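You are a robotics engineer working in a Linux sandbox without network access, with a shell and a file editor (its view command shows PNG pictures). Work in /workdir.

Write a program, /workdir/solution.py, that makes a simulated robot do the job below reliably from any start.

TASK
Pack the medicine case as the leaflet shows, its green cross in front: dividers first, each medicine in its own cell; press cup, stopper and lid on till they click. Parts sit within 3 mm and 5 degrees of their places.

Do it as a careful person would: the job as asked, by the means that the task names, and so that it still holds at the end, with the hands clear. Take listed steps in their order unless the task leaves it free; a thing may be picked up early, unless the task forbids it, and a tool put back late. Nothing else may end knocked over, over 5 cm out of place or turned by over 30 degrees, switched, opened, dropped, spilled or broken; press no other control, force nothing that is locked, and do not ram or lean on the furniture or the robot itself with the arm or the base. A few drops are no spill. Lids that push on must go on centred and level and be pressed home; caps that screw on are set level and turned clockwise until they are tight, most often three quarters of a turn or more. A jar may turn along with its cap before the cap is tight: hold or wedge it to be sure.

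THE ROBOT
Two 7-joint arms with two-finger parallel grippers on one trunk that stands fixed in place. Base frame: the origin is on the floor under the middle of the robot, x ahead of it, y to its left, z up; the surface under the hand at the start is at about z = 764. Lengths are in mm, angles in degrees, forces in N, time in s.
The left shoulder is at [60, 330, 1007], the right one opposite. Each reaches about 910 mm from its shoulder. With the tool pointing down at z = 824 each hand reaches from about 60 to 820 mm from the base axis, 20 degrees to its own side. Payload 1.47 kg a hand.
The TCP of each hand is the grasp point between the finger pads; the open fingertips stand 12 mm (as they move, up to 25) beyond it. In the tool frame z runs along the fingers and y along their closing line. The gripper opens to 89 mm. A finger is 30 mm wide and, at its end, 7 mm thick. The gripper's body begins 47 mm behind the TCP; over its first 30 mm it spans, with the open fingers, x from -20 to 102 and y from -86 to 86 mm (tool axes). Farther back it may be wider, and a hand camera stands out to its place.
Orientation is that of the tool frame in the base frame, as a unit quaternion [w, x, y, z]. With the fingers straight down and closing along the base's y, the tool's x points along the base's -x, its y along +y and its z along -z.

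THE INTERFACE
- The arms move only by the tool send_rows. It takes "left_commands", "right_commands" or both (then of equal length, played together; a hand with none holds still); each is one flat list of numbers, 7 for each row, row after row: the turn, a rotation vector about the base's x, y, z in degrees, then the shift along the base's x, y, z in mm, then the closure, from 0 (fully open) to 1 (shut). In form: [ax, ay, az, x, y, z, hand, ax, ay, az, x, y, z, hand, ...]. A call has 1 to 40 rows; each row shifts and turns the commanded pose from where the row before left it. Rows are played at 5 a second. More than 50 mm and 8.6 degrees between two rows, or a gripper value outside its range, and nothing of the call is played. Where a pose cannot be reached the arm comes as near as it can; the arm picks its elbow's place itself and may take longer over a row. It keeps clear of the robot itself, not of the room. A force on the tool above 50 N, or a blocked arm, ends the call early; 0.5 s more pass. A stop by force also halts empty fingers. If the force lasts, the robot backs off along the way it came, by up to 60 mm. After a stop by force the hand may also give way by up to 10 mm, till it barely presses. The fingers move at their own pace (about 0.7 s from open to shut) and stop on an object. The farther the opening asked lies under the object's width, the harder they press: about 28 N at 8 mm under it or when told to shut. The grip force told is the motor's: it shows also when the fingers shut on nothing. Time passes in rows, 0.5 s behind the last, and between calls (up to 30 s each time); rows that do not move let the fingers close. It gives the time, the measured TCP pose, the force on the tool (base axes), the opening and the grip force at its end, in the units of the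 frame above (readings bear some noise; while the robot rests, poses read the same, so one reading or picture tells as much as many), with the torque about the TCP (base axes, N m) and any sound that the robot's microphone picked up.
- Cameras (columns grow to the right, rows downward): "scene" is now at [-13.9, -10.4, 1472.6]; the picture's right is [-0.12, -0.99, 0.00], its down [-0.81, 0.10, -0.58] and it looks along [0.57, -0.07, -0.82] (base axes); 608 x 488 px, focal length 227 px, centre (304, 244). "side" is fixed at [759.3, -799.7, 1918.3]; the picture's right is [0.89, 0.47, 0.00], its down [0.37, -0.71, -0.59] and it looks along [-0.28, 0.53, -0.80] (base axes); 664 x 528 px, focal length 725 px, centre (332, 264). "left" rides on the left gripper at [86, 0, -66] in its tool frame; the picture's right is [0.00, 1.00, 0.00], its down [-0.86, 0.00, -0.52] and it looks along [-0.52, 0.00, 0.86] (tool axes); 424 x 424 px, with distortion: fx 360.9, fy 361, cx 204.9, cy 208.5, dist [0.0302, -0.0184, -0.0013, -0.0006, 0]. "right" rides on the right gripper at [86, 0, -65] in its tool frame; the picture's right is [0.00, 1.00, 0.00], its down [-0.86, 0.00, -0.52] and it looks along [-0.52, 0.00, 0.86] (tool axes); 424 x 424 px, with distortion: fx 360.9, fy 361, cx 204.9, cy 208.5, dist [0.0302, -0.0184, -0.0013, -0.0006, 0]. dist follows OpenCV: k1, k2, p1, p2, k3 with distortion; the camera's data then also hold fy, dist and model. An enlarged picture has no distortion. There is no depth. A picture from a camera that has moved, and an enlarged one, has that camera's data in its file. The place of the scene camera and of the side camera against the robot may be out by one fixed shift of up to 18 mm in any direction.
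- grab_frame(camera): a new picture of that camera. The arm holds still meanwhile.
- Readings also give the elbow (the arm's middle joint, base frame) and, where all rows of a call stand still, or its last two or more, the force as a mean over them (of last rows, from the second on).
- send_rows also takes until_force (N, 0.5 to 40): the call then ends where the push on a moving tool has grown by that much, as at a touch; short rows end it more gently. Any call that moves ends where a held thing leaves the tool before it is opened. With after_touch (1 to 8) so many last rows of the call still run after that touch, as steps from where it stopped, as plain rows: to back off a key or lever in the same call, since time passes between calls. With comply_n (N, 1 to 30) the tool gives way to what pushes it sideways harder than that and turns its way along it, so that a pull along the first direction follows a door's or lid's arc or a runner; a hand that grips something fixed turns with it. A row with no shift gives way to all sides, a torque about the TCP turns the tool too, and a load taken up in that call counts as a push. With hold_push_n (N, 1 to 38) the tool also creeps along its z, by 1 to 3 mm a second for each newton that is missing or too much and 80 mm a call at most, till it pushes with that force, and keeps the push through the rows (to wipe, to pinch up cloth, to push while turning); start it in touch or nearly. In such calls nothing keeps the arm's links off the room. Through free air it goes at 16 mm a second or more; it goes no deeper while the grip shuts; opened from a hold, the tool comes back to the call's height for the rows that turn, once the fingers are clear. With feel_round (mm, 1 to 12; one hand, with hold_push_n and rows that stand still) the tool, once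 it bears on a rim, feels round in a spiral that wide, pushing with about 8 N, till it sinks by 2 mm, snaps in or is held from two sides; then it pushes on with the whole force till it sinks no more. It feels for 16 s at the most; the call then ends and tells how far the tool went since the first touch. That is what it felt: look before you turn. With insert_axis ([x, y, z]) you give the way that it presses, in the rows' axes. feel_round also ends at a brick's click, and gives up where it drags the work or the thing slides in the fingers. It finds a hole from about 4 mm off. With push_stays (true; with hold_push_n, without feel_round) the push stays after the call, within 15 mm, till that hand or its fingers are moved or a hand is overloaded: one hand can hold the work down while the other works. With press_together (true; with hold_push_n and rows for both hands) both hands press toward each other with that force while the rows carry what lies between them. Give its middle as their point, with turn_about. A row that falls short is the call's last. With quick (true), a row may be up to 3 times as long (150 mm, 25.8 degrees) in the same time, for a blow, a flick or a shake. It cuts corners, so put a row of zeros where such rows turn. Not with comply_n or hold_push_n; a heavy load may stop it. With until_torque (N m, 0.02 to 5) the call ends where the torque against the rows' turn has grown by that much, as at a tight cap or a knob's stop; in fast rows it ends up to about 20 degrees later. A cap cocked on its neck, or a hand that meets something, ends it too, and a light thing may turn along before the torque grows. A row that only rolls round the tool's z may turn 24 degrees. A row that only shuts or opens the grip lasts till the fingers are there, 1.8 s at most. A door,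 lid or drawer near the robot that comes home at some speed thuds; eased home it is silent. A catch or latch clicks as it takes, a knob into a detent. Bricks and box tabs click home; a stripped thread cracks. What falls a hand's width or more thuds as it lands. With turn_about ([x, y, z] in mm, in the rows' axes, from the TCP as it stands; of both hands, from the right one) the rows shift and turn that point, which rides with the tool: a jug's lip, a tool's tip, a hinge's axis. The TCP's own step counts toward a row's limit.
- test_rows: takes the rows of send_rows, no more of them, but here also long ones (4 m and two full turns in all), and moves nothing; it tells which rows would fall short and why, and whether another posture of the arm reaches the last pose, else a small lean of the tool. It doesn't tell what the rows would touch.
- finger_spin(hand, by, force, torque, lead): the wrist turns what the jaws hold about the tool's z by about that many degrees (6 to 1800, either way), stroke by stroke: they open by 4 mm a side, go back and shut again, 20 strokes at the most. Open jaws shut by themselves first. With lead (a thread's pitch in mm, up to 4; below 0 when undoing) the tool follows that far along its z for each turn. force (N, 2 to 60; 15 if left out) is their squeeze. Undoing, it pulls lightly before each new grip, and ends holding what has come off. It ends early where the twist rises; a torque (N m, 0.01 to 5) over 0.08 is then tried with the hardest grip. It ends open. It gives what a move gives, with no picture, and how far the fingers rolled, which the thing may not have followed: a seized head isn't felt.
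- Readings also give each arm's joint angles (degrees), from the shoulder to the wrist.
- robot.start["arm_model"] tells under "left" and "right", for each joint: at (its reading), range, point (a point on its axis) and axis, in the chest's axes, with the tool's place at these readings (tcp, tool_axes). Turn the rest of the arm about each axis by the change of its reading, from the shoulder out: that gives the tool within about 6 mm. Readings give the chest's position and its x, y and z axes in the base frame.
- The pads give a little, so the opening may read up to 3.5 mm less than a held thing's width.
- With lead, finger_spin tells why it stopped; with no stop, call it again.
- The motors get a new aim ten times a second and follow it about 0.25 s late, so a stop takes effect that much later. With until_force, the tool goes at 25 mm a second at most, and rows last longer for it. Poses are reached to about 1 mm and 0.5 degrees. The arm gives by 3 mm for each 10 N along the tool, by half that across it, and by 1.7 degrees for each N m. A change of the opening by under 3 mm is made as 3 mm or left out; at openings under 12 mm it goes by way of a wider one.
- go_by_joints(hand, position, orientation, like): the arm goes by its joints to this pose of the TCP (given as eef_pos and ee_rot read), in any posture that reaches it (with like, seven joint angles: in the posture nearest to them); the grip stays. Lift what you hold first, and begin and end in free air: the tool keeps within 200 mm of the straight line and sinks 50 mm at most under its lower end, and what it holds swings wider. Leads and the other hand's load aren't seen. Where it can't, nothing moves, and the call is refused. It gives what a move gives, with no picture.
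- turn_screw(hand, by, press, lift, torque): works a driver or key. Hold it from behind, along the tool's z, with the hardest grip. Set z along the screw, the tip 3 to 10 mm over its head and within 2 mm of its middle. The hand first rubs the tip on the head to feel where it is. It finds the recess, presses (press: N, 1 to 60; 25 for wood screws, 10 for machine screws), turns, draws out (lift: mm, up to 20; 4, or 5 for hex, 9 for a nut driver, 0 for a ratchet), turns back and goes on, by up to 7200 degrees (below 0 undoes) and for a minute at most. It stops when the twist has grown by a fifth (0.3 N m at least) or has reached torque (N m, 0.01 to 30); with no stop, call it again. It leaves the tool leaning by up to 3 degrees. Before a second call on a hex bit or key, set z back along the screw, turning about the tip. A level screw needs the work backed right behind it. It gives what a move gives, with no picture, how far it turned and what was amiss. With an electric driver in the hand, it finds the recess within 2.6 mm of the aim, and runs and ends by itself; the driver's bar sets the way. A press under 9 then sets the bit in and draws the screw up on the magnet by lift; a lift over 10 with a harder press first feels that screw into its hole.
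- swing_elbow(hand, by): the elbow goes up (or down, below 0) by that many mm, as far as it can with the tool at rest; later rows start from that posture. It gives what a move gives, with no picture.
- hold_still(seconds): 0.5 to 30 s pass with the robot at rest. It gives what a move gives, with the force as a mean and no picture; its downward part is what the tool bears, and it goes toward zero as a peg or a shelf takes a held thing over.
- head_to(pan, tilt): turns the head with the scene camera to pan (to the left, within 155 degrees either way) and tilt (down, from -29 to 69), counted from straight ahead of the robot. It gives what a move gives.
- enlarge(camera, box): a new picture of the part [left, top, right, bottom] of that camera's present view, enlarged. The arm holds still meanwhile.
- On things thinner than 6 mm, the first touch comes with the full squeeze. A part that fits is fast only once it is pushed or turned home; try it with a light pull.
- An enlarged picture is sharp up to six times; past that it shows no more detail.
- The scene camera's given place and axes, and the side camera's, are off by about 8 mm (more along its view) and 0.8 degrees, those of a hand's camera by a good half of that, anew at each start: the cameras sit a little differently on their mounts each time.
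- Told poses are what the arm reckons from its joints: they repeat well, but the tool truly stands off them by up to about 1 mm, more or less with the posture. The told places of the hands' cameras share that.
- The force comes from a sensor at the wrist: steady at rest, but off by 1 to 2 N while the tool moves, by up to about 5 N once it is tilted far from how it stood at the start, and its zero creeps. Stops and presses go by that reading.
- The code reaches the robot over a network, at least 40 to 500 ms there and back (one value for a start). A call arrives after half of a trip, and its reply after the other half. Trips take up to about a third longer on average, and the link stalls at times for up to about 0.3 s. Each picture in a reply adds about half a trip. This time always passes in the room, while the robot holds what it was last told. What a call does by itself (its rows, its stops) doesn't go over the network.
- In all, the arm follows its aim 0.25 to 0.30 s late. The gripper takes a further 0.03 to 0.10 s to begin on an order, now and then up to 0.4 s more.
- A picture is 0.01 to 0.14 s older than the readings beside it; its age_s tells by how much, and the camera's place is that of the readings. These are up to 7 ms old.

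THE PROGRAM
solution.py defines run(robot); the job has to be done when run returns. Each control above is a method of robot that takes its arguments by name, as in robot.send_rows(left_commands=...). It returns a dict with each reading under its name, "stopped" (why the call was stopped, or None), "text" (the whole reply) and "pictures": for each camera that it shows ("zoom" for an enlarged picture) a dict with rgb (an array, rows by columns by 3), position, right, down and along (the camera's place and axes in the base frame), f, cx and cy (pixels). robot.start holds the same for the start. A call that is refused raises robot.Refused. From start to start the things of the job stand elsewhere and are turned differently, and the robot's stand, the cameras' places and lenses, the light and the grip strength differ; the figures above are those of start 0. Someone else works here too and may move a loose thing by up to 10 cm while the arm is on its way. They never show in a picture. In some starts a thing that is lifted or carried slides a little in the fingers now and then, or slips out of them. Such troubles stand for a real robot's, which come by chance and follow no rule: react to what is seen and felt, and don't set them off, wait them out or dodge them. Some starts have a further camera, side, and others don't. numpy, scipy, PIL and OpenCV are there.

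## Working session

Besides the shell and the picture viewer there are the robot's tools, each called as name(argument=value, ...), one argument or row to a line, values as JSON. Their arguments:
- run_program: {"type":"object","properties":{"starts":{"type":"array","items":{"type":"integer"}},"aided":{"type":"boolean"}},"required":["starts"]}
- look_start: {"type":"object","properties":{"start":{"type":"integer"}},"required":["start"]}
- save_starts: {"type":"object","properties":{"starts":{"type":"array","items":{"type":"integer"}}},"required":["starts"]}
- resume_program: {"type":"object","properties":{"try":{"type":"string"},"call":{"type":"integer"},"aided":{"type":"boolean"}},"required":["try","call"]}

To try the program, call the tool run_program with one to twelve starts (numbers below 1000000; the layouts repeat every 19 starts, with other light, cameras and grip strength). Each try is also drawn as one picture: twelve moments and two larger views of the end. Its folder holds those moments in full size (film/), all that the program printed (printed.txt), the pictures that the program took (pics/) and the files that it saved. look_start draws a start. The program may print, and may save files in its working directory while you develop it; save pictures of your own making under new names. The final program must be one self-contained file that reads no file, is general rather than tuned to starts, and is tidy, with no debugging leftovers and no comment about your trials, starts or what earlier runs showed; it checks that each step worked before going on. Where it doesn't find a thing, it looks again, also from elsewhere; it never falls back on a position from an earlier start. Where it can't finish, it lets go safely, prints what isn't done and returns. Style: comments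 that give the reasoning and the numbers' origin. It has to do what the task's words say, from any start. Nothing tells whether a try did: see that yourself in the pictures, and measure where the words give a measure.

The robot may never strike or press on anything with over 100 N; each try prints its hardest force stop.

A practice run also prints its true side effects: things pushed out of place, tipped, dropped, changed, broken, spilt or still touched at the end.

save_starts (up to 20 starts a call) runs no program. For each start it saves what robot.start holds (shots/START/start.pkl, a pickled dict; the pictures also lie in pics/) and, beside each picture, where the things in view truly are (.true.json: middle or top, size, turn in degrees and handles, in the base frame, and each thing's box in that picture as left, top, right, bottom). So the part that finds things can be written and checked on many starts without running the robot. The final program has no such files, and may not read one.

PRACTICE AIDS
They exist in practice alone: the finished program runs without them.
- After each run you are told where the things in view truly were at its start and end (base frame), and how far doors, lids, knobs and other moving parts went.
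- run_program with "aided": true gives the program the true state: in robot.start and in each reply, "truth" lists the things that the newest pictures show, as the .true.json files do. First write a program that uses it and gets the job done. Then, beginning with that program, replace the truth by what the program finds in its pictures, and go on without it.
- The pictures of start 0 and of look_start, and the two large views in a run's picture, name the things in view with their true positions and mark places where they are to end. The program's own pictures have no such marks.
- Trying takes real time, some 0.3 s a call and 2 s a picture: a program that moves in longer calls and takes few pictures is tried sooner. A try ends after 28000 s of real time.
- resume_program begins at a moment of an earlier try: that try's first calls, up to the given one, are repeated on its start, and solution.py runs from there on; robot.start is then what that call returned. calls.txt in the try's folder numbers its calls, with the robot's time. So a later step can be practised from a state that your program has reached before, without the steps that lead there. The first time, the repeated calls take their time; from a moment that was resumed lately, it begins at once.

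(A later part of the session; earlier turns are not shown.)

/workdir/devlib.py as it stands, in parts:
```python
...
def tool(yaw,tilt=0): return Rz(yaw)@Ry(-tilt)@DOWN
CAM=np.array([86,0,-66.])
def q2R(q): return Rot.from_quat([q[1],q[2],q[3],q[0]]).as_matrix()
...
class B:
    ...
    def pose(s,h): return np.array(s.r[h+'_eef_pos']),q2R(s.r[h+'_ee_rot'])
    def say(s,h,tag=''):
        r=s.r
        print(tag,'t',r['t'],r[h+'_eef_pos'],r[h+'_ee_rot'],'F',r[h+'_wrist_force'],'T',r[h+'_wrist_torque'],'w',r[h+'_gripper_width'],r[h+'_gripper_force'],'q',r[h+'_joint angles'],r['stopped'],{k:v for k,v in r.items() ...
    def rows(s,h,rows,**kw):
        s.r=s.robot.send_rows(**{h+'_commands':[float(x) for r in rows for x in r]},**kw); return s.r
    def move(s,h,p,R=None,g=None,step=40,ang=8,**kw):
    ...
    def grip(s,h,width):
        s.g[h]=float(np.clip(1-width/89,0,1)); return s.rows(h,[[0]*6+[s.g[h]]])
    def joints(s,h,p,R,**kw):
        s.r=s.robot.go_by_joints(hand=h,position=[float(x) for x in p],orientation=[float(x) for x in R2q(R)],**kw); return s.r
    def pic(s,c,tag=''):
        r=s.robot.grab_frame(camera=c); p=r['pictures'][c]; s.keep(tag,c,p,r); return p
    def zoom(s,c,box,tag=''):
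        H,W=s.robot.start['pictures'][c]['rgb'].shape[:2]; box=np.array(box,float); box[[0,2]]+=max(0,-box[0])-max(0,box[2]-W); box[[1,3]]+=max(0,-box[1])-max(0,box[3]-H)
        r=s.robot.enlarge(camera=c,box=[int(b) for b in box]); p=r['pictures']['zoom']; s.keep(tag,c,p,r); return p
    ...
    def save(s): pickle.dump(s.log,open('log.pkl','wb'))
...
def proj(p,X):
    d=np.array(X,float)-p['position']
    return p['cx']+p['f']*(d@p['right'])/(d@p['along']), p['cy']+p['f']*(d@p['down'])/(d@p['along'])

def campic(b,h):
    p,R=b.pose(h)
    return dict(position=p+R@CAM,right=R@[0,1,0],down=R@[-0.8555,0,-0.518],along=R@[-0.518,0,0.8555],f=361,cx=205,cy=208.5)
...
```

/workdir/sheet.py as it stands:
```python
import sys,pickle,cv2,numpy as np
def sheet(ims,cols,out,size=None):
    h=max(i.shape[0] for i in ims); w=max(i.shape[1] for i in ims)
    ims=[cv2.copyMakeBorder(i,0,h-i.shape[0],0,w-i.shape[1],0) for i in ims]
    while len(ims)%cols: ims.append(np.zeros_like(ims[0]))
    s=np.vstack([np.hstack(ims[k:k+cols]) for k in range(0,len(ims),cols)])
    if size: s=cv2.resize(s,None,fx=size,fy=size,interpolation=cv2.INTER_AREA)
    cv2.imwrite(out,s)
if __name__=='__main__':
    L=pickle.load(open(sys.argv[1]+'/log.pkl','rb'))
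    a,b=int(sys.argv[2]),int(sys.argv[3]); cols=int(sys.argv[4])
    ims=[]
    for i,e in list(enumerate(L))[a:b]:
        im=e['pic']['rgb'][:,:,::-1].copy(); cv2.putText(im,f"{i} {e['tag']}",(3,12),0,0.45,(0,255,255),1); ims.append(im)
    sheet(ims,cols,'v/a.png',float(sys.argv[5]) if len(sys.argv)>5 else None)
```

View /workdir/v/a.png

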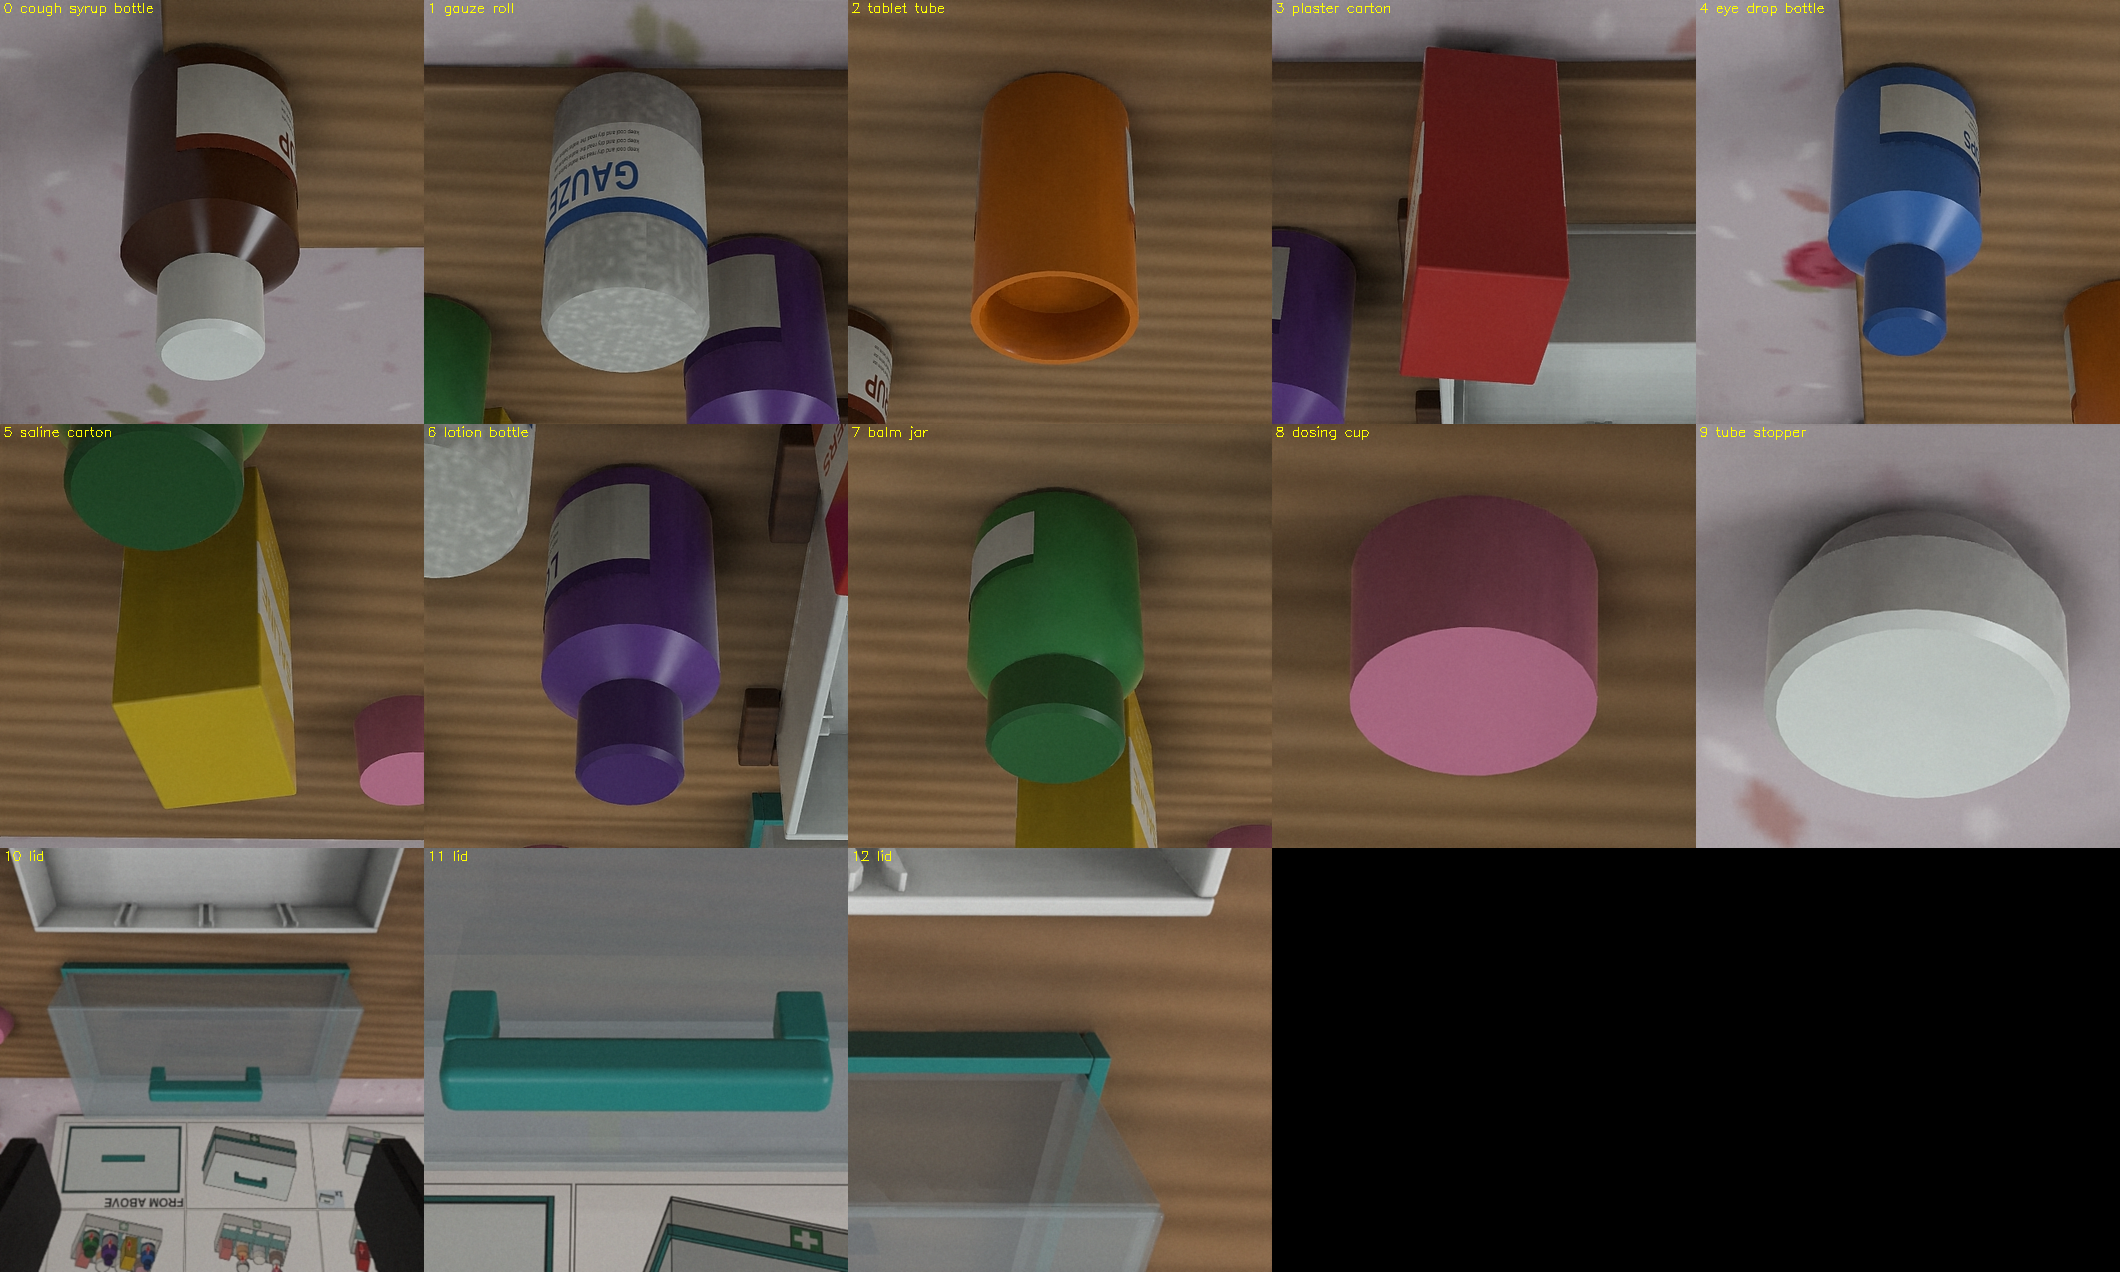

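```bash
cd /workdir; rm v/a.png; python3 sheet.py runs/006_start11 15 19 2
```

```text
(no output)
```

View /workdir/v/a.png

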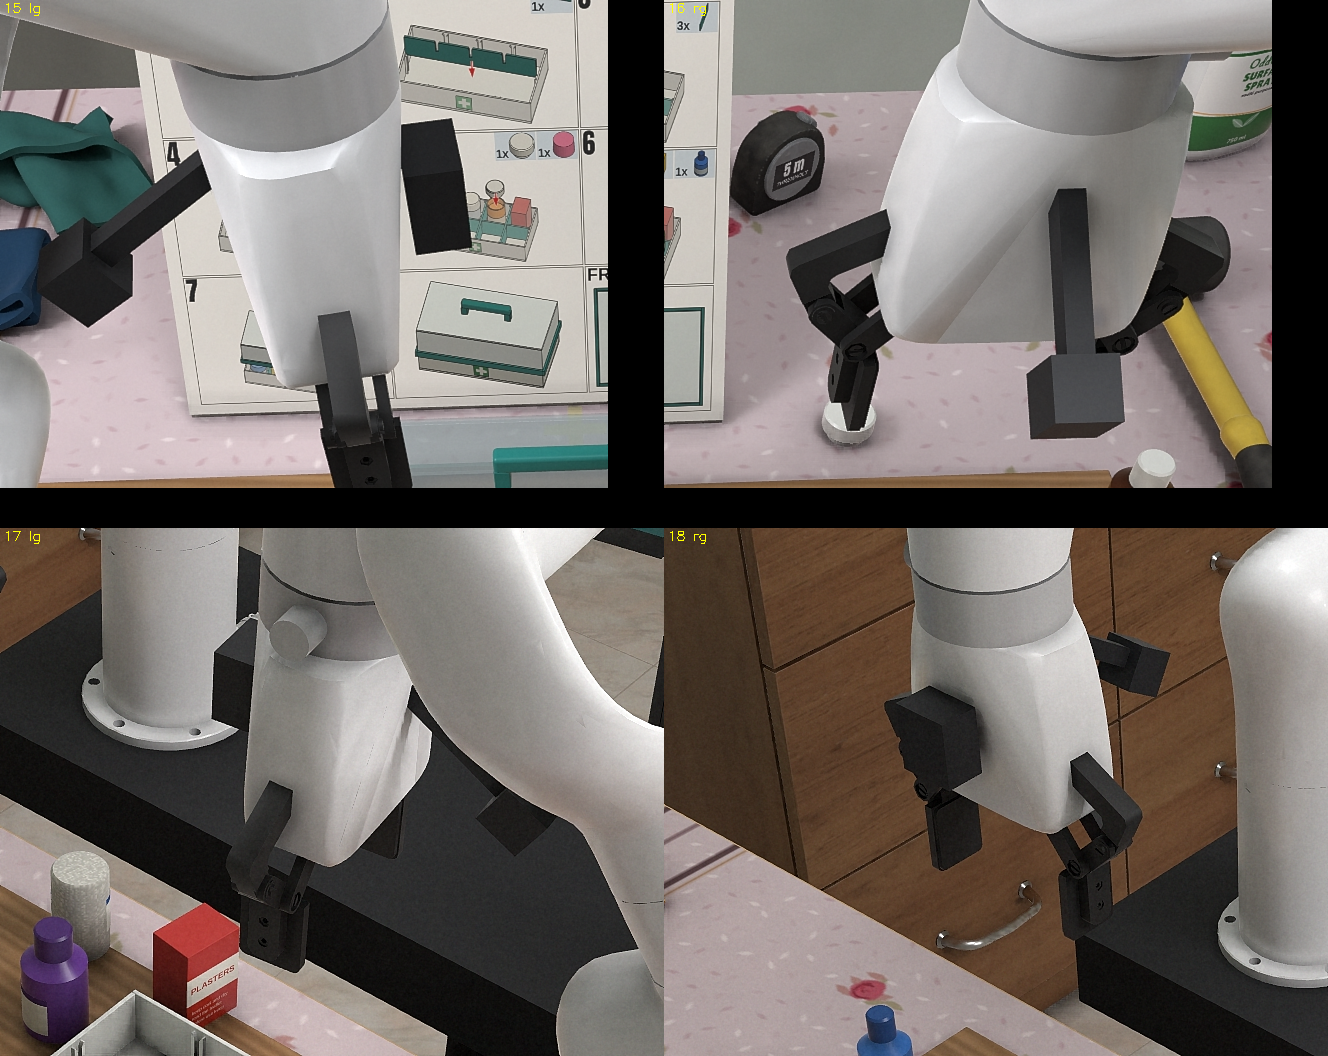

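```bash
cd /workdir; cat > solution.py <<'E'
import sys; sys.path.insert(0,'/workdir')
from devlib import *
def run(robot):
    b=B(robot)
    h='right'
    b.move('left',[400,450,1100]); 
    p=robot.start['pictures']['scene']
    # put the tool perpendicular to the line of sight
    X=np.array([520,-120,1080.]); d=X-p['position']; d/=np.linalg.norm(d)
    z=np.array([0,0,-1.]); z-=d*(z@d); z/=np.linalg.norm(z)
    for name,x in (('front',-d),('side',np.cross(d,z))):
        R=np.array([x,np.cross(z,x),z]).T
        try: b.joints(h,X,R)
        except Exception as e: print(e); continue
        b.say(h)
        for w in ((89,40,10) if name=='front' else (40,)):
            b.grip(h,w); b.say(h)
            u,v=proj(p,X-z*45); k=p['f']*80/np.linalg.norm(X-p['position'])
            b.zoom('scene',[u-k*1.25,v-k,u+k*1.25,v+k],name+str(w))
        u,v=proj(p,X-z*140); k*=2.3
        b.zoom('scene',[u-k*1.25,v-k,u+k*1.25,v+k],name+' all')
    b.joints(h,[450,-200,1000],tool(0,0)); b.say(h)
    for i in range(3):
        b.rows(h,[[0,0,0,0,0,0,b.g[h]]]); b.say(h,'zero')
    for i in range(4):
        b.rows(h,[[0,0,0,0.3,0,0,b.g[h]]]); b.say(h,'x0.3')
    for i in range(3):
        b.rows(h,[[0,0,0,-1,0,0,b.g[h]]]); b.say(h,'x-1')
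    for i in range(2):
        b.rows(h,[[0,0,0,30,0,0,b.g[h]]]*2); b.say(h,'x60')
        b.rows(h,[[0,0,0,0,0,0,b.g[h]]]); b.say(h,'zero')
    b.rows(h,[[0,0,0,-30,0,0,b.g[h]]]*4); b.say(h,'x-120')
    b.save()
E
```

```text
(no output)
```

run_program(
  starts=[12],
)

```text
start 12: the program ran to its end; ended at 37 s after 29 calls; force stops 0; side effects: none; picture: runs/007_start12/film.png
truly, at the start (base frame, mm): long divider middle [685.0, 200.0, 789.0], turned -90.0 degrees; short divider middle [520.0, 120.0, 789.0], turned -90.0 degrees; short divider middle [565.0, 120.0, 789.0], turned -90.0 degrees; short divider middle [610.0, 120.0, 789.0], turned -90.0 degrees; cough syrup bottle middle [477.0, -460.0, 809.0], turned 12.0 degrees; gauze roll middle [493.0, -381.0, 803.0], turned -1.0 degrees; tablet tube middle [635.0, -395.0, 801.0], turned -90.0 degrees; plaster carton middle [483.0, -184.0, 804.0], turned -179.0 degrees; eye drop bottle middle [621.0, -467.0, 805.0], turned 40.0 degrees; saline carton middle [652.0, -331.0, 804.0], turned -180.0 degrees; lotion bottle middle [597.0, -265.0, 810.0], turned 175.0 degrees; balm jar middle [487.0, -276.0, 802.0], turned 175.0 degrees; dosing cup middle [786.0, -212.0, 782.0], turned 151.0 degrees; tube stopper middle [689.0, -261.0, 782.0], turned -115.0 degrees; case lid middle [738.0, -65.0, 814.0], turned -96.0 degrees; medicine case middle [580.0, -90.0, 792.0], turned -90.0 degrees
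truly, at the end (base frame, mm): long divider middle [685.0, 200.0, 789.0], turned -90.0 degrees; short divider middle [520.0, 120.0, 789.0], turned -90.0 degrees; short divider middle [565.0, 120.0, 789.0], turned -90.0 degrees; short divider middle [610.0, 120.0, 789.0], turned -90.0 degrees; cough syrup bottle middle [477.0, -460.0, 809.0], turned 12.0 degrees; gauze roll middle [493.0, -381.0, 803.0], turned -1.0 degrees; tablet tube middle [635.0, -395.0, 801.0], turned -90.0 degrees; plaster carton middle [483.0, -184.0, 804.0], turned -179.0 degrees; eye drop bottle middle [621.0, -467.0, 805.0], turned 40.0 degrees; saline carton middle [652.0, -331.0, 804.0], turned -180.0 degrees; lotion bottle middle [597.0, -265.0, 810.0], turned 175.0 degrees; balm jar middle [487.0, -276.0, 802.0], turned 175.0 degrees; dosing cup middle [786.0, -212.0, 782.0], turned 151.0 degrees; tube stopper middle [689.0, -261.0, 782.0], turned -115.0 degrees; case lid middle [738.0, -65.0, 814.0], turned -96.0 degrees; medicine case middle [580.0, -90.0, 792.0], turned -90.0 degrees
, -12.5, 2.8, 124.7, 0.8, 67.6, 17.8] None {}
zero t 20.6 [450.3, -200.3, 1000.0] [-0.001, 1.0, 0.0, 0.0] F [0.0, -0.2, 0.1] T [0.02, 0.0, 0.01] w 39.5 0.0 q [15.2, -12.4, 2.8, 124.5, 0.8, 67.7, 17.8] None {}
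zero t 21.7 [450.3, -200.3, 1000.0] [-0.001, 1.0, 0.0, 0.0] F [0.0, -0.3, 0.2] T [0.04, 0.01, 0.01] w 39.5 0.0 q [15.2, -12.4, 2.8, 124.5, 0.8, 67.7, 17.8] None {}
zero t 22.9 [450.3, -200.3, 1000.0] [-0.001, 1.0, 0.0, 0.0] F [0.0, -0.2, 0.0] T [0.02, 0.02, 0.01] w 39.5 0.1 q [15.2, -12.4, 2.8, 124.5, 0.8, 67.7, 17.8] None {}
x0.3 t 23.9 [450.3, -200.3, 1000.0] [-0.001, 1.0, 0.0, 0.0] F [-0.1, -0.1, 0.1] T [0.01, 0.0, 0.01] w 39.5 0.0 q [15.2, -12.4, 2.8, 124.5, 0.8, 67.7, 17.8] None {}
x0.3 t 25.0 [450.3, -200.3, 1000.0] [-0.001, 1.0, 0.0, 0.0] F [0.0, 0.0, 0.2] T [0.0, 0.0, 0.01] w 39.5 0.0 q [15.2, -12.4, 2.8, 124.5, 0.8, 67.7, 17.8] None {}
x0.3 t 26.1 [450.3, -200.3, 1000.0] [-0.001, 1.0, 0.0, 0.0] F [0.1, -0.2, 0.3] T [0.03, 0.02, 0.01] w 39.5 0.0 q [15.2, -12.4, 2.8, 124.5, 0.8, 67.7, 17.8] None {}
x0.3 t 27.2 [451.5, -200.3, 1000.1] [-0.001, 1.0, 0.0, 0.0] F [0.0, -0.3, 0.1] T [0.04, 0.01, 0.0] w 39.5 0.1 q [15.2, -12.2, 2.8, 124.4, 0.7, 67.7, 17.7] None {}
x-1 t 28.4 [450.1, -200.2, 1000.0] [-0.001, 1.0, 0.0, 0.0] F [-0.1, -0.4, 0.2] T [0.05, -0.01, 0.0] w 39.5 0.1 q [15.2, -12.4, 2.9, 124.6, 0.8, 67.7, 17.8] None {}
x-1 t 29.5 [449.3, -200.1, 999.9] [-0.001, 1.0, 0.0, 0.0] F [0.2, -0.4, 0.0] T [0.05, 0.04, 0.0] w 39.5 0.0 q [15.3, -12.5, 2.9, 124.7, 0.8, 67.7, 17.8] None {}
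x-1 t 30.6 [448.2, -199.9, 999.9] [-0.001, 1.0, 0.0, 0.0] F [0.0, -0.5, 0.1] T [0.07, 0.01, 0.01] w 39.5 0.1 q [15.3, -12.7, 2.9, 124.9, 0.8, 67.8, 17.8] None {}
x60 t 31.9 [508.4, -200.2, 1000.3] [-0.001, 1.0, 0.0, -0.001] F [0.1, -0.3, 0.3] T [0.04, 0.0, 0.01] w 39.5 0.0 q [14.1, -1.6, 1.9, 113.3, 0.2, 68.4, 16.0] None {}
zero t 32.9 [508.1, -200.4, 999.6] [-0.001, 1.0, 0.0, 0.0] F [-0.2, -0.4, -0.1] T [0.06, -0.03, 0.01] w 39.5 0.0 q [14.2, -1.8, 1.9, 113.5, 0.2, 68.2, 16.0] None {}
x60 t 34.4 [568.0, -200.1, 999.6] [-0.001, 1.0, 0.0, -0.001] F [-0.1, 0.1, 0.2] T [-0.02, -0.01, 0.02] w 39.5 0.1 q [13.2, 9.4, 1.2, 100.0, -0.1, 70.6, 14.4] None {}
zero t 35.4 [568.0, -200.2, 999.6] [-0.001, 1.0, 0.0, 0.0] F [0.2, -0.1, 0.3] T [0.02, 0.03, 0.01] w 39.5 0.1 q [13.2, 9.3, 1.2, 100.1, -0.1, 70.5, 14.4] None {}
x-120 t 37.2 [448.0, -199.4, 1000.3] [-0.001, 1.0, 0.0, 0.001] F [0.4, -0.3, 0.2] T [0.04, 0.06, 0.01] w 39.5 0.0 q [14.9, -12.8, 3.4, 125.0, 0.9, 67.7, 17.8] None {}
```

```bash
cd /workdir; cat > t1.py <<'E'
import pickle,cv2,numpy as np
from devlib import *
from sheet import sheet
L=pickle.load(open('runs/007_start12/log.pkl','rb'))
ims=[]
for e in L:
    p=e['pic']; im=np.clip((p['rgb'][:,:,::-1]/255.)**0.55*255,0,255).astype(np.uint8).copy()
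    P=np.array(e['read']['right_eef_pos']);R=q2R(e['read']['right_ee_rot'])
    ax=1 if 'front' in e['tag'] else 0
    st=40 if 'all' in e['tag'] else 20
    for a in range(-120,121,st):
        for z in range(-320,41,st):
            X=np.zeros(3);X[ax]=a;X[2]=z
            u,v=proj(p,P+R@X); cv2.drawMarker(im,(int(round(u)),int(round(v))),(0,0,255) if a==0 or z==0 else (0,200,0),0,7)
    cv2.putText(im,e['tag']+' w=%.1f'%e['read']['right_gripper_width'],(3,14),0,0.5,(0,255,255),1)
    ims.append(im)
sheet(ims,3,'v/a.png')
E
python3 t1.py
```

```text
(no output)
```

View /workdir/v/a.png

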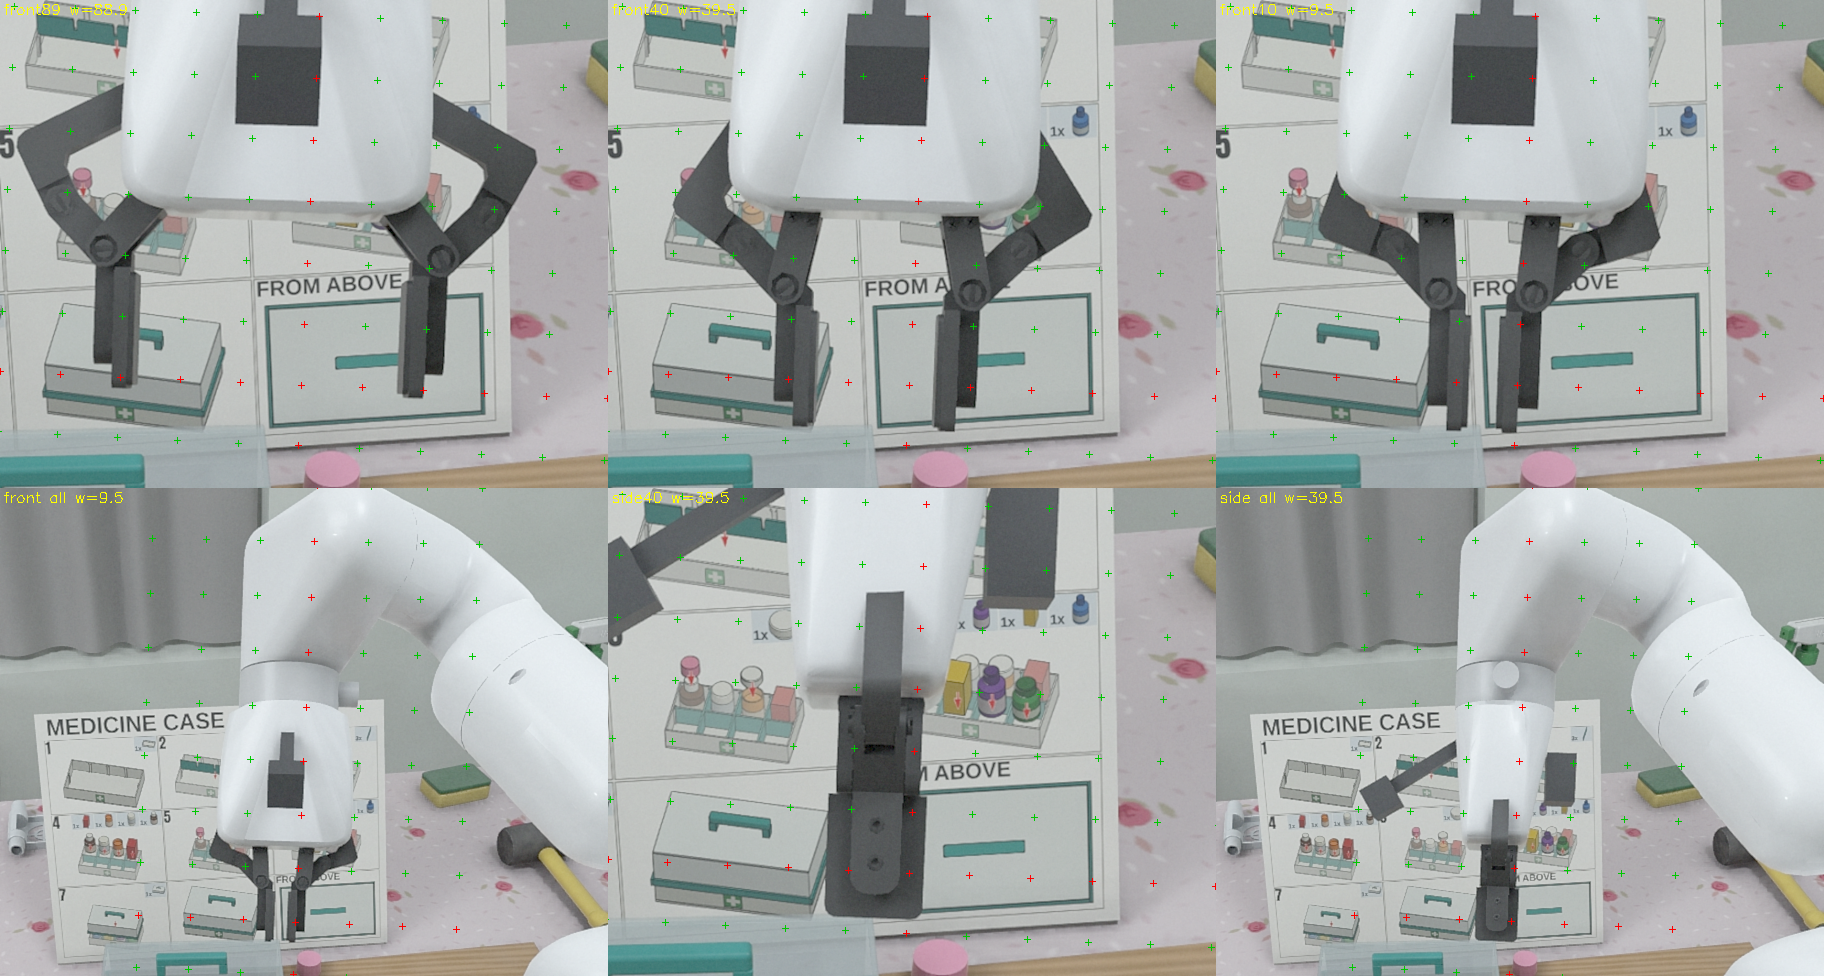

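```bash
cd /workdir; cat >> devlib.py <<'E'
def tip(w): return 12+math.sqrt(55**2-(35.465-(88.9-w)/2)**2)-42.04
class C(B):
    def __init__(s,robot):
        B.__init__(s,robot); s.cmd={h:s.pose(h) for h in('left','right')}
        s.g={h:float(np.clip(1-s.r[h+'_gripper_width']/88.9,0,1)) for h in s.cmd}
    def say(s,h,tag=''):
        r=s.r
        print(tag,r[h+'_eef_pos'],'F',r[h+'_wrist_force'],'T',r[h+'_wrist_torque'],'w',r[h+'_gripper_width'],r[h+'_gripper_force'],r['stopped'] or '',{k:v for k,v in r.items() if not k.startswith(('left_','right_','chest','head','text','pictures','truth','stopped','arm_model','left joints','right joints')) and k!='t'} or '')
    def move(s,h,p,R=None,g=None,step=40,ang=8,**kw):
        p0,R0=s.cmd[h]
        if R is None: R=R0
        if g is not None: s.g[h]=1-g/88.9
        d=np.array(p,float)-p0; w=Rot.from_matrix(R@R0.T).as_rotvec(degrees=True)
        n=int(max(1,math.ceil(np.linalg.norm(d)/step),math.ceil(np.linalg.norm(w)/ang)))
        row=[*(w/n),*(d/n),s.g[h]]
        s.cmd[h]=(np.array(p,float),R)
        while n>0:
            s.rows(h,[row]*min(n,40),**kw); n-=40
            if s.r['stopped'] or 'hold_push_n' in kw or 'comply_n' in kw: s.cmd[h]=(s.pose(h)[0],R); break
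        return s.r
    def rel(s,h,d,**kw): return s.move(h,s.cmd[h][0]+d,**kw)
    def joints(s,h,p,R,**kw):
        B.joints(s,h,p,R,**kw); s.cmd[h]=(np.array(p,float),R)
    def truth(s,c,names,tag=''):
        s.pic(c,tag)
        for t in s.log[-1]['truth']:
            if any(n in t['name'] for n in names): print('   ',t['name'],t['centre'],t['yaw'],t['tilt'])
E
cat > solution.py <<'E'
import sys; sys.path.insert(0,'/workdir')
from devlib import *
def run(robot):
    b=C(robot)
    T={t['name']:np.array(t['centre']) for t in robot.start['truth']}
    S=[np.array(t['centre']) for t in robot.start['truth'] if t['name']=='short divider']
    K=T['medicine case']
    b.joints('right',[400,-400,1050],tool(0),like=[0,-15,0,110,0,70,0])
    h='left'
    b.joints(h,[500,250,1000],tool(-90),like=[10,-15,0,110,0,70,-80]); print(b.r['left_joint angles'])
    def div(src,dst,yaw0,yaw1,off):
        R0,R1=tool(yaw0),tool(yaw1)
        z=806-17+tip(3)
        p=np.array([src[0],src[1],z])+R0@[off,0,0]
        b.move(h,p+[0,0,70],R0,g=20); b.move(h,p,step=15); b.say(h,'at')
        b.grip(h,0); b.say(h,'grip')
        b.move(h,p+[0,0,70],step=15); b.say(h,'up')
        q=np.array([dst[0],dst[1],z+3])+R1@[off,0,0]
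        b.move(h,q+[0,0,67],R1); b.move(h,q+[0,0,42]); b.pic(h,'held'); 
        b.move(h,q-[0,0,3],step=5,until_force=6); b.say(h,'in')
        b.grip(h,14); b.say(h,'open'); b.rel(h,[0,0,70],step=20)
    div(T['long divider'],K,-90,-90,0)
    for s,dy in zip(S,(-50.75,0,50.75)): div(s,K+[0,dy,0],-90,0,-26.5)
    b.truth(h,['divider'])
    b.move(h,[400,400,1050])
    h='right'
    def cell(i,j): return K[:2]+[27.25*i,76.125-50.75*j]
    def med(n,c,w,top,depth,yaw0,yaw1,close=5):
        z=top-depth+tip(w); p=np.array([*T[n][:2],z])
        b.move(h,[*p[:2],950],tool(yaw0),g=w+12); b.move(h,p,step=15)
        b.grip(h,w-close); b.say(h,n)
        b.move(h,[*p[:2],z+95],step=20); b.move(h,[*c,z+95],tool(yaw1)); b.move(h,[*c,z+48]); b.pic(h,'held')
        b.move(h,[*c,z],step=5,until_force=4); b.say(h,'in')
        b.grip(h,w+6); b.move(h,[*c,950],step=20); b.truth(h,[n]); print('    aim',c)
    med('plaster carton',cell(1,3),31,836,18,-119+90,0,3)
    med('tablet tube',cell(1,2),36,830,16,45,45)
    med('gauze roll',cell(1,1),36,834,16,45,45,3)
    med('cough syrup bottle',cell(1,0),24,846,15,0,0)
    b.save()
E
```

```text
(no output)
```

run_program(
  starts=[13],
  aided=true,
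)

```text
start 13: the program ran to its end; ended at 141 s after 88 calls; force stops 0; side effects: none; picture: runs/008_start13/film.png
truly, at the start (base frame, mm): long divider middle [585.0, 250.0, 789.0], turned -90.0 degrees; short divider middle [420.0, 170.0, 789.0], turned -90.0 degrees; short divider middle [465.0, 170.0, 789.0], turned -90.0 degrees; short divider middle [510.0, 170.0, 789.0], turned -90.0 degrees; cough syrup bottle middle [462.0, -335.0, 809.0], turned 54.0 degrees; gauze roll middle [382.0, -306.0, 803.0], turned -14.0 degrees; tablet tube middle [529.0, -197.0, 801.0], turned 135.0 degrees; plaster carton middle [390.0, -364.0, 804.0], turned -119.0 degrees; eye drop bottle middle [385.0, -177.0, 805.0], turned -65.0 degrees; saline carton middle [461.0, -248.0, 804.0], turned 2.0 degrees; lotion bottle middle [480.0, -421.0, 810.0], turned 112.0 degrees; balm jar middle [448.0, -188.0, 802.0], turned -107.0 degrees; dosing cup middle [594.0, -213.0, 782.0], turned -97.0 degrees; tube stopper middle [767.0, -368.0, 774.0], turned 41.0 degrees; case lid middle [635.0, -40.0, 814.0], turned -90.0 degrees; medicine case middle [480.0, -40.0, 792.0], turned -90.0 degrees
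truly, at the end (base frame, mm): long divider middle [480.0, -40.0, 793.0], turned -90.0 degrees; short divider middle [480.0, -91.0, 793.0], turned 0.0 degrees; short divider middle [480.0, -40.0, 793.0], turned 0.0 degrees; short divider middle [481.0, 11.0, 793.0], turned 0.0 degrees; cough syrup bottle middle [507.0, 36.0, 813.0], turned 54.0 degrees; gauze roll middle [507.0, -16.0, 807.0], turned -13.0 degrees; tablet tube middle [508.0, -65.0, 805.0], turned 135.0 degrees; plaster carton middle [507.0, -116.0, 808.0], turned -90.0 degrees; eye drop bottle middle [385.0, -177.0, 805.0], turned -65.0 degrees; saline carton middle [461.0, -248.0, 804.0], turned 2.0 degrees; lotion bottle middle [480.0, -421.0, 810.0], turned 112.0 degrees; balm jar middle [448.0, -188.0, 802.0], turned -107.0 degrees; dosing cup middle [594.0, -213.0, 782.0], turned -97.0 degrees; tube stopper middle [767.0, -368.0, 774.0], turned 41.0 degrees; case lid middle [635.0, -40.0, 814.0], turned -90.0 degrees; medicine case middle [480.0, -40.0, 792.0], turned -90.0 degrees
ow lies on the row's line, as far along as the tool got 
open [453.3, -39.3, 817.4] F [-0.1, 0.0, 0.1] T [0.0, 0.0, 0.01] w 14.0 0.0  
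at [509.1, 197.1, 813.7] F [0.0, -0.1, 0.2] T [0.01, -0.01, 0.01] w 20.0 0.0  
grip [508.9, 197.2, 813.4] F [-0.3, 0.0, 0.1] T [0.0, -0.05, 0.01] w 2.9 24.6  
up [509.0, 197.4, 883.9] F [0.2, -0.2, -0.1] T [0.02, 0.04, 0.0] w 2.9 24.7  
in [453.1, 10.4, 817.3] F [0.1, 0.1, 0.2] T [-0.01, 0.01, 0.01] w 2.9 25.2 stopped in row 9 (left hand): the force on the tool changed by as much as was asked; the commanded pose now lies on the row's line, as far along as the tool got 
open [453.1, 10.4, 817.3] F [0.3, -0.1, -0.2] T [0.0, 0.04, 0.01] w 14.0 0.1  
    long divider [480.0, -40.0, 793.0] -90.0 0
    short divider [479.0, -91.0, 793.0] 0.0 0
    short divider [480.0, -40.0, 793.0] 0.0 0
    short divider [480.0, 10.0, 793.0] 0.0 0
plaster carton [390.4, -364.1, 842.4] F [0.1, -0.1, 0.2] T [0.03, 0.01, 0.01] w 30.7 8.0  
in [507.6, -116.1, 846.3] F [-0.2, -0.2, 0.8] T [0.02, 0.0, 0.0] w 30.7 7.6 stopped in row 10 (right hand): the force on the tool changed by as much as was asked; the commanded pose now lies on the row's line, as far along as the tool got 
    plaster carton [507.0, -117.0, 808.0] -90.0 0
    aim [ 507.25  -116.125]
tablet tube [528.6, -197.1, 838.5] F [-0.1, -0.2, 0.0] T [0.04, -0.02, 0.01] w 35.9 18.5  
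in [507.1, -65.4, 842.4] F [-0.3, -0.2, 0.8] T [0.05, -0.03, 0.0] w 35.9 18.2 stopped in row 10 (right hand): the force on the tool changed by as much as was asked; the commanded pose now lies on the row's line, as far along as the tool got 
    tablet tube [508.0, -66.0, 805.0] 135.0 0
    aim [507.25  -65.375]
gauze roll [382.7, -306.1, 842.0] F [0.1, -0.1, 0.0] T [0.04, 0.0, 0.01] w 35.6 5.8  
in [507.3, -15.3, 845.7] F [-0.3, -0.1, 0.8] T [0.03, -0.02, 0.0] w 35.6 7.6 stopped in row 10 (right hand): the force on the tool changed by as much as was asked; the commanded pose now lies on the row's line, as far along as the tool got 
    gauze roll [507.0, -16.0, 807.0] -13.0 0
    aim [507.25  -14.625]
cough syrup bottle [462.5, -335.2, 856.4] F [-0.2, -0.3, 0.5] T [0.04, -0.03, 0.01] w 22.9 13.6  
in [507.6, 35.7, 860.1] F [0.1, -0.2, 0.3] T [0.05, -0.02, 0.01] w 22.9 13.7 stopped in row 10 (right hand): the force on the tool changed by as much as was asked; the commanded pose now lies on the row's line, as far along as the tool got 
    cough syrup bottle [507.0, 36.0, 813.0] 54.0 0
    aim [507.25   36.125]
```

```bash
cd /workdir; cat runs/008*/printed.txt | cut -c1-250; tail -1 runs/008*/calls.txt
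```

```text
[14.6, -5.3, -4.1, 117.4, -0.5, 68.0, -79.2]
at [584.7, 250.3, 813.7] F [0.0, -0.1, 0.0] T [0.02, 0.0, 0.01] w 19.5 0.0  
grip [584.7, 250.3, 813.2] F [0.2, 0.1, -0.1] T [-0.02, 0.03, 0.0] w 2.9 25.3  
up [584.8, 250.2, 883.4] F [-0.2, -0.1, -0.1] T [0.02, -0.02, 0.0] w 2.9 25.0  
in [480.6, -39.9, 817.4] F [0.0, 0.2, 0.1] T [-0.04, 0.01, 0.0] w 2.9 25.5 stopped in row 9 (left hand): the force on the tool changed by as much as was asked; the commanded pose now lies on the row's line, as far along as the tool got 
open [480.2, -39.7, 817.2] F [0.1, 0.1, 0.0] T [-0.01, 0.01, 0.0] w 14.0 0.1  
at [418.9, 196.8, 812.8] F [0.1, 0.1, -0.2] T [-0.02, 0.01, 0.0] w 20.0 0.1  
grip [419.0, 196.7, 813.2] F [0.4, 0.1, 0.3] T [-0.02, 0.01, 0.0] w 2.9 25.2  
up [419.2, 197.0, 882.7] F [-0.1, -0.1, -0.2] T [0.01, -0.01, 0.0] w 2.9 24.6  
in [453.2, -90.4, 817.0] F [0.2, 0.1, 0.4] T [-0.01, 0.02, 0.01] w 2.9 25.4 stopped in row 9 (left hand): the force on the tool changed by as much as was asked; the commanded pose now lies on the row's line, as far along as the tool got 
open [452.2, -90.2, 817.2] F [-0.1, -0.1, 0.1] T [0.01, -0.02, 0.0] w 14.0 0.1  
at [465.0, 196.5, 812.5] F [0.1, -0.1, -0.1] T [0.0, 0.01, 0.0] w 20.0 0.1  
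grip [464.8, 196.6, 813.7] F [0.4, -0.3, 0.8] T [0.03, 0.02, 0.0] w 2.9 25.3  
up [464.5, 196.9, 883.8] F [-0.2, -0.1, 0.1] T [0.02, -0.03, 0.0] w 2.9 25.2  
in [453.3, -39.3, 817.4] F [-0.2, 0.1, 0.6] T [-0.01, -0.06, 0.01] w 2.9 24.8 stopped in row 9 (left hand): the force on the tool changed by as much as was asked; the commanded pose now lies on the row's line, as far along as the tool got 
open [453.3, -39.3, 817.4] F [-0.1, 0.0, 0.1] T [0.0, 0.0, 0.01] w 14.0 0.0  
at [509.1, 197.1, 813.7] F [0.0, -0.1, 0.2] T [0.01, -0.01, 0.01] w 20.0 0.0  
grip [508.9, 197.2, 813.4] F [-0.3, 0.0, 0.1] T [0.0, -0.05, 0.01] w 2.9 24.6  
up [509.0, 197.4, 883.9] F [0.2, -0.2, -0.1] T [0.02, 0.04, 0.0] w 2.9 24.7  
in [453.1, 10.4, 817.3] F [0.1, 0.1, 0.2] T [-0.01, 0.01, 0.01] w 2.9 25.2 stopped in row 9 (left hand): the force on the tool changed by as much as was asked; the commanded pose now lies on the row's line, as far along as the tool got 
open [453.1, 10.4, 817.3] F [0.3, -0.1, -0.2] T [0.0, 0.04, 0.01] w 14.0 0.1  
    long divider [480.0, -40.0, 793.0] -90.0 0
    short divider [479.0, -91.0, 793.0] 0.0 0
    short divider [480.0, -40.0, 793.0] 0.0 0
    short divider [480.0, 10.0, 793.0] 0.0 0
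plaster carton [390.4, -364.1, 842.4] F [0.1, -0.1, 0.2] T [0.03, 0.01, 0.01] w 30.7 8.0  
in [507.6, -116.1, 846.3] F [-0.2, -0.2, 0.8] T [0.02, 0.0, 0.0] w 30.7 7.6 stopped in row 10 (right hand): the force on the tool changed by as much as was asked; the commanded pose now lies on the row's line, as far along as the tool got 
    plaster carton [507.0, -117.0, 808.0] -90.0 0
    aim [ 507.25  -116.125]
tablet tube [528.6, -197.1, 838.5] F [-0.1, -0.2, 0.0] T [0.04, -0.02, 0.01] w 35.9 18.5  
in [507.1, -65.4, 842.4] F [-0.3, -0.2, 0.8] T [0.05, -0.03, 0.0] w 35.9 18.2 stopped in row 10 (right hand): the force on the tool changed by as much as was asked; the commanded pose now lies on the row's line, as far along as the tool got 
    tablet tube [508.0, -66.0, 805.0] 135.0 0
    aim [507.25  -65.375]
gauze roll [382.7, -306.1, 842.0] F [0.1, -0.1, 0.0] T [0.04, 0.0, 0.01] w 35.6 5.8  
in [507.3, -15.3, 845.7] F [-0.3, -0.1, 0.8] T [0.03, -0.02, 0.0] w 35.6 7.6 stopped in row 10 (right hand): the force on the tool changed by as much as was asked; the commanded pose now lies on the row's line, as far along as the tool got 
    gauze roll [507.0, -16.0, 807.0] -13.0 0
    aim [507.25  -14.625]
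cough syrup bottle [462.5, -335.2, 856.4] F [-0.2, -0.3, 0.5] T [0.04, -0.03, 0.01] w 22.9 13.6  
in [507.6, 35.7, 860.1] F [0.1, -0.2, 0.3] T [0.05, -0.02, 0.01] w 22.9 13.7 stopped in row 10 (right hand): the force on the tool changed by as much as was asked; the commanded pose now lies on the row's line, as far along as the tool got 
    cough syrup bottle [507.0, 36.0, 813.0] 54.0 0
    aim [507.25   36.125]
88 141.3 s grab_frame
```

```bash
cd /workdir; cat > solution.py <<'E'
import sys; sys.path.insert(0,'/workdir')
from devlib import *
def run(robot):
    b=C(robot)
    b.pic('scene')
    T={t['name']:np.array(t['centre']) for t in b.log[-1]['truth']}
    K=np.array([480,-40,792.])
    h='right'
    def cell(i,j): return K[:2]+[27.25*i,76.125-50.75*j]
    def inspect(X,rad,tag):
        for tl in (-45,):
            R=tool(90,tl); ax=R@np.array([-0.518,0,0.8555])
            b.move('left',np.array(X)-ax*330-R@CAM,R)
            p=campic(b,'left'); u,v=proj(p,X); w=max(35,361*rad/330)
            b.zoom('left',[u-w,v-w,u+w,v+w],tag)
    def cap(n,c,w,top,depth,yaw0,yaw1,zc,tilt=0):
        z=top-depth+tip(w); p=np.array([*T[n][:2],z])
        b.move(h,[*p[:2],950],tool(yaw0,tilt),g=w+12); b.move(h,p,step=15)
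        b.grip(h,0); b.say(h,n)
        b.move(h,[*p[:2],950],step=20); 
        b.move(h,[480,-150,1000],tool(0,0)); inspect([480,-150,975],25,n)
        b.move(h,[*c,950],tool(yaw1,tilt)); zz=zc+20-depth+tip(w)
        b.move(h,[*c,zz+8]); b.pic(h,'held'); b.say(h,'above %.1f'%zz)
        b.move(h,[*c,zz-20],step=3,until_force=3); b.say(h,'touch')
        for i in range(12):
            b.rel(h,[0,0,-1.5]); b.say(h,'push')
            if b.r[h+'_wrist_force'][2]>38: break
        b.rel(h,[0,0,b.pose(h)[0][2]-b.cmd[h][0][2]+1]);b.say(h,'relax')
        b.grip(h,w+6); b.move(h,[*c,950],step=20); b.truth(h,[n,'tablet','syrup'])
    cap('tube stopper',cell(1,2),36,784,10,0,0,834)
    cap('dosing cup',cell(1,0),29,791.5,12,0,0,850)
    b.save()
E
```

```text
(no output)
```

resume_program(
  try="008_start13",
  call=88,
  aided=true,
)

```text
start 13: the program crashed; ended at 157 s after 7 calls; force stops 0; side effects: none; picture: runs/009_start13/film.png
truly, at the start (base frame, mm): long divider middle [585.0, 250.0, 789.0], turned -90.0 degrees; short divider middle [420.0, 170.0, 789.0], turned -90.0 degrees; short divider middle [465.0, 170.0, 789.0], turned -90.0 degrees; short divider middle [510.0, 170.0, 789.0], turned -90.0 degrees; cough syrup bottle middle [462.0, -335.0, 809.0], turned 54.0 degrees; gauze roll middle [382.0, -306.0, 803.0], turned -14.0 degrees; tablet tube middle [529.0, -197.0, 801.0], turned 135.0 degrees; plaster carton middle [390.0, -364.0, 804.0], turned -119.0 degrees; eye drop bottle middle [385.0, -177.0, 805.0], turned -65.0 degrees; saline carton middle [461.0, -248.0, 804.0], turned 2.0 degrees; lotion bottle middle [480.0, -421.0, 810.0], turned 112.0 degrees; balm jar middle [448.0, -188.0, 802.0], turned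 -107.0 degrees; dosing cup middle [594.0, -213.0, 782.0], turned -97.0 degrees; tube stopper middle [767.0, -368.0, 774.0], turned 41.0 degrees; case lid middle [635.0, -40.0, 814.0], turned -90.0 degrees; medicine case middle [480.0, -40.0, 792.0], turned -90.0 degrees
truly, at the end (base frame, mm): long divider middle [480.0, -40.0, 793.0], turned -90.0 degrees; short divider middle [480.0, -91.0, 793.0], turned 0.0 degrees; short divider middle [480.0, -40.0, 793.0], turned 0.0 degrees; short divider middle [481.0, 11.0, 793.0], turned 0.0 degrees; cough syrup bottle middle [507.0, 36.0, 813.0], turned 54.0 degrees; gauze roll middle [507.0, -16.0, 807.0], turned -13.0 degrees; tablet tube middle [508.0, -65.0, 805.0], turned 135.0 degrees; plaster carton middle [507.0, -116.0, 808.0], turned -90.0 degrees; eye drop bottle middle [385.0, -177.0, 805.0], turned -65.0 degrees; saline carton middle [461.0, -248.0, 804.0], turned 2.0 degrees; lotion bottle middle [480.0, -421.0, 810.0], turned 112.0 degrees; balm jar middle [448.0, -188.0, 802.0], turned -107.0 degrees; dosing cup middle [594.0, -213.0, 782.0], turned -97.0 degrees; tube stopper middle [768.0, -361.0, 774.0], turned 38.0 degrees; case lid middle [635.0, -40.0, 814.0], turned -90.0 degrees; medicine case middle [480.0, -40.0, 792.0], turned -90.0 degrees
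tube stopper [757.2, -351.9, 808.0] F [-3.1, -1.5, 12.2] T [0.02, -0.04, 0.0] w 0.0 22.2  
Traceback (most recent call last):
  File "solution.py", line 30, in run
    cap('tube stopper',cell(1,2),36,784,10,0,0,834)
    ~~~^^^^^^^^^^^^^^^^^^^^^^^^^^^^^^^^^^^^^^^^^^^^
  File "solution.py", line 21, in cap
    b.move(h,[480,-150,1000],tool(0,0)); inspect([480,-150,975],25,n)
                                         ~~~~~~~^^^^^^^^^^^^^^^^^^^^^
  File "solution.py", line 15, in inspect
    b.zoom('left',[u-w,v-w,u+w,v+w],tag)
    ~~~~~~^^^^^^^^^^^^^^^^^^^^^^^^^^^^^^
  File "/workdir/devlib.py", line 39, in zoom
    H,W=s.robot.start['pictures'][c]['rgb'].shape[:2]; box=np.array(box,float); box[[0,2]]+=max(0,-box[0])-max(0,box[2]-W); box[[1,3]]+=max(0,-box[1])-max(0,box[3]-H)
        ~~~~~~~~~~~~~~~~~~~~~~~~~^^^
KeyError: 'left'
```

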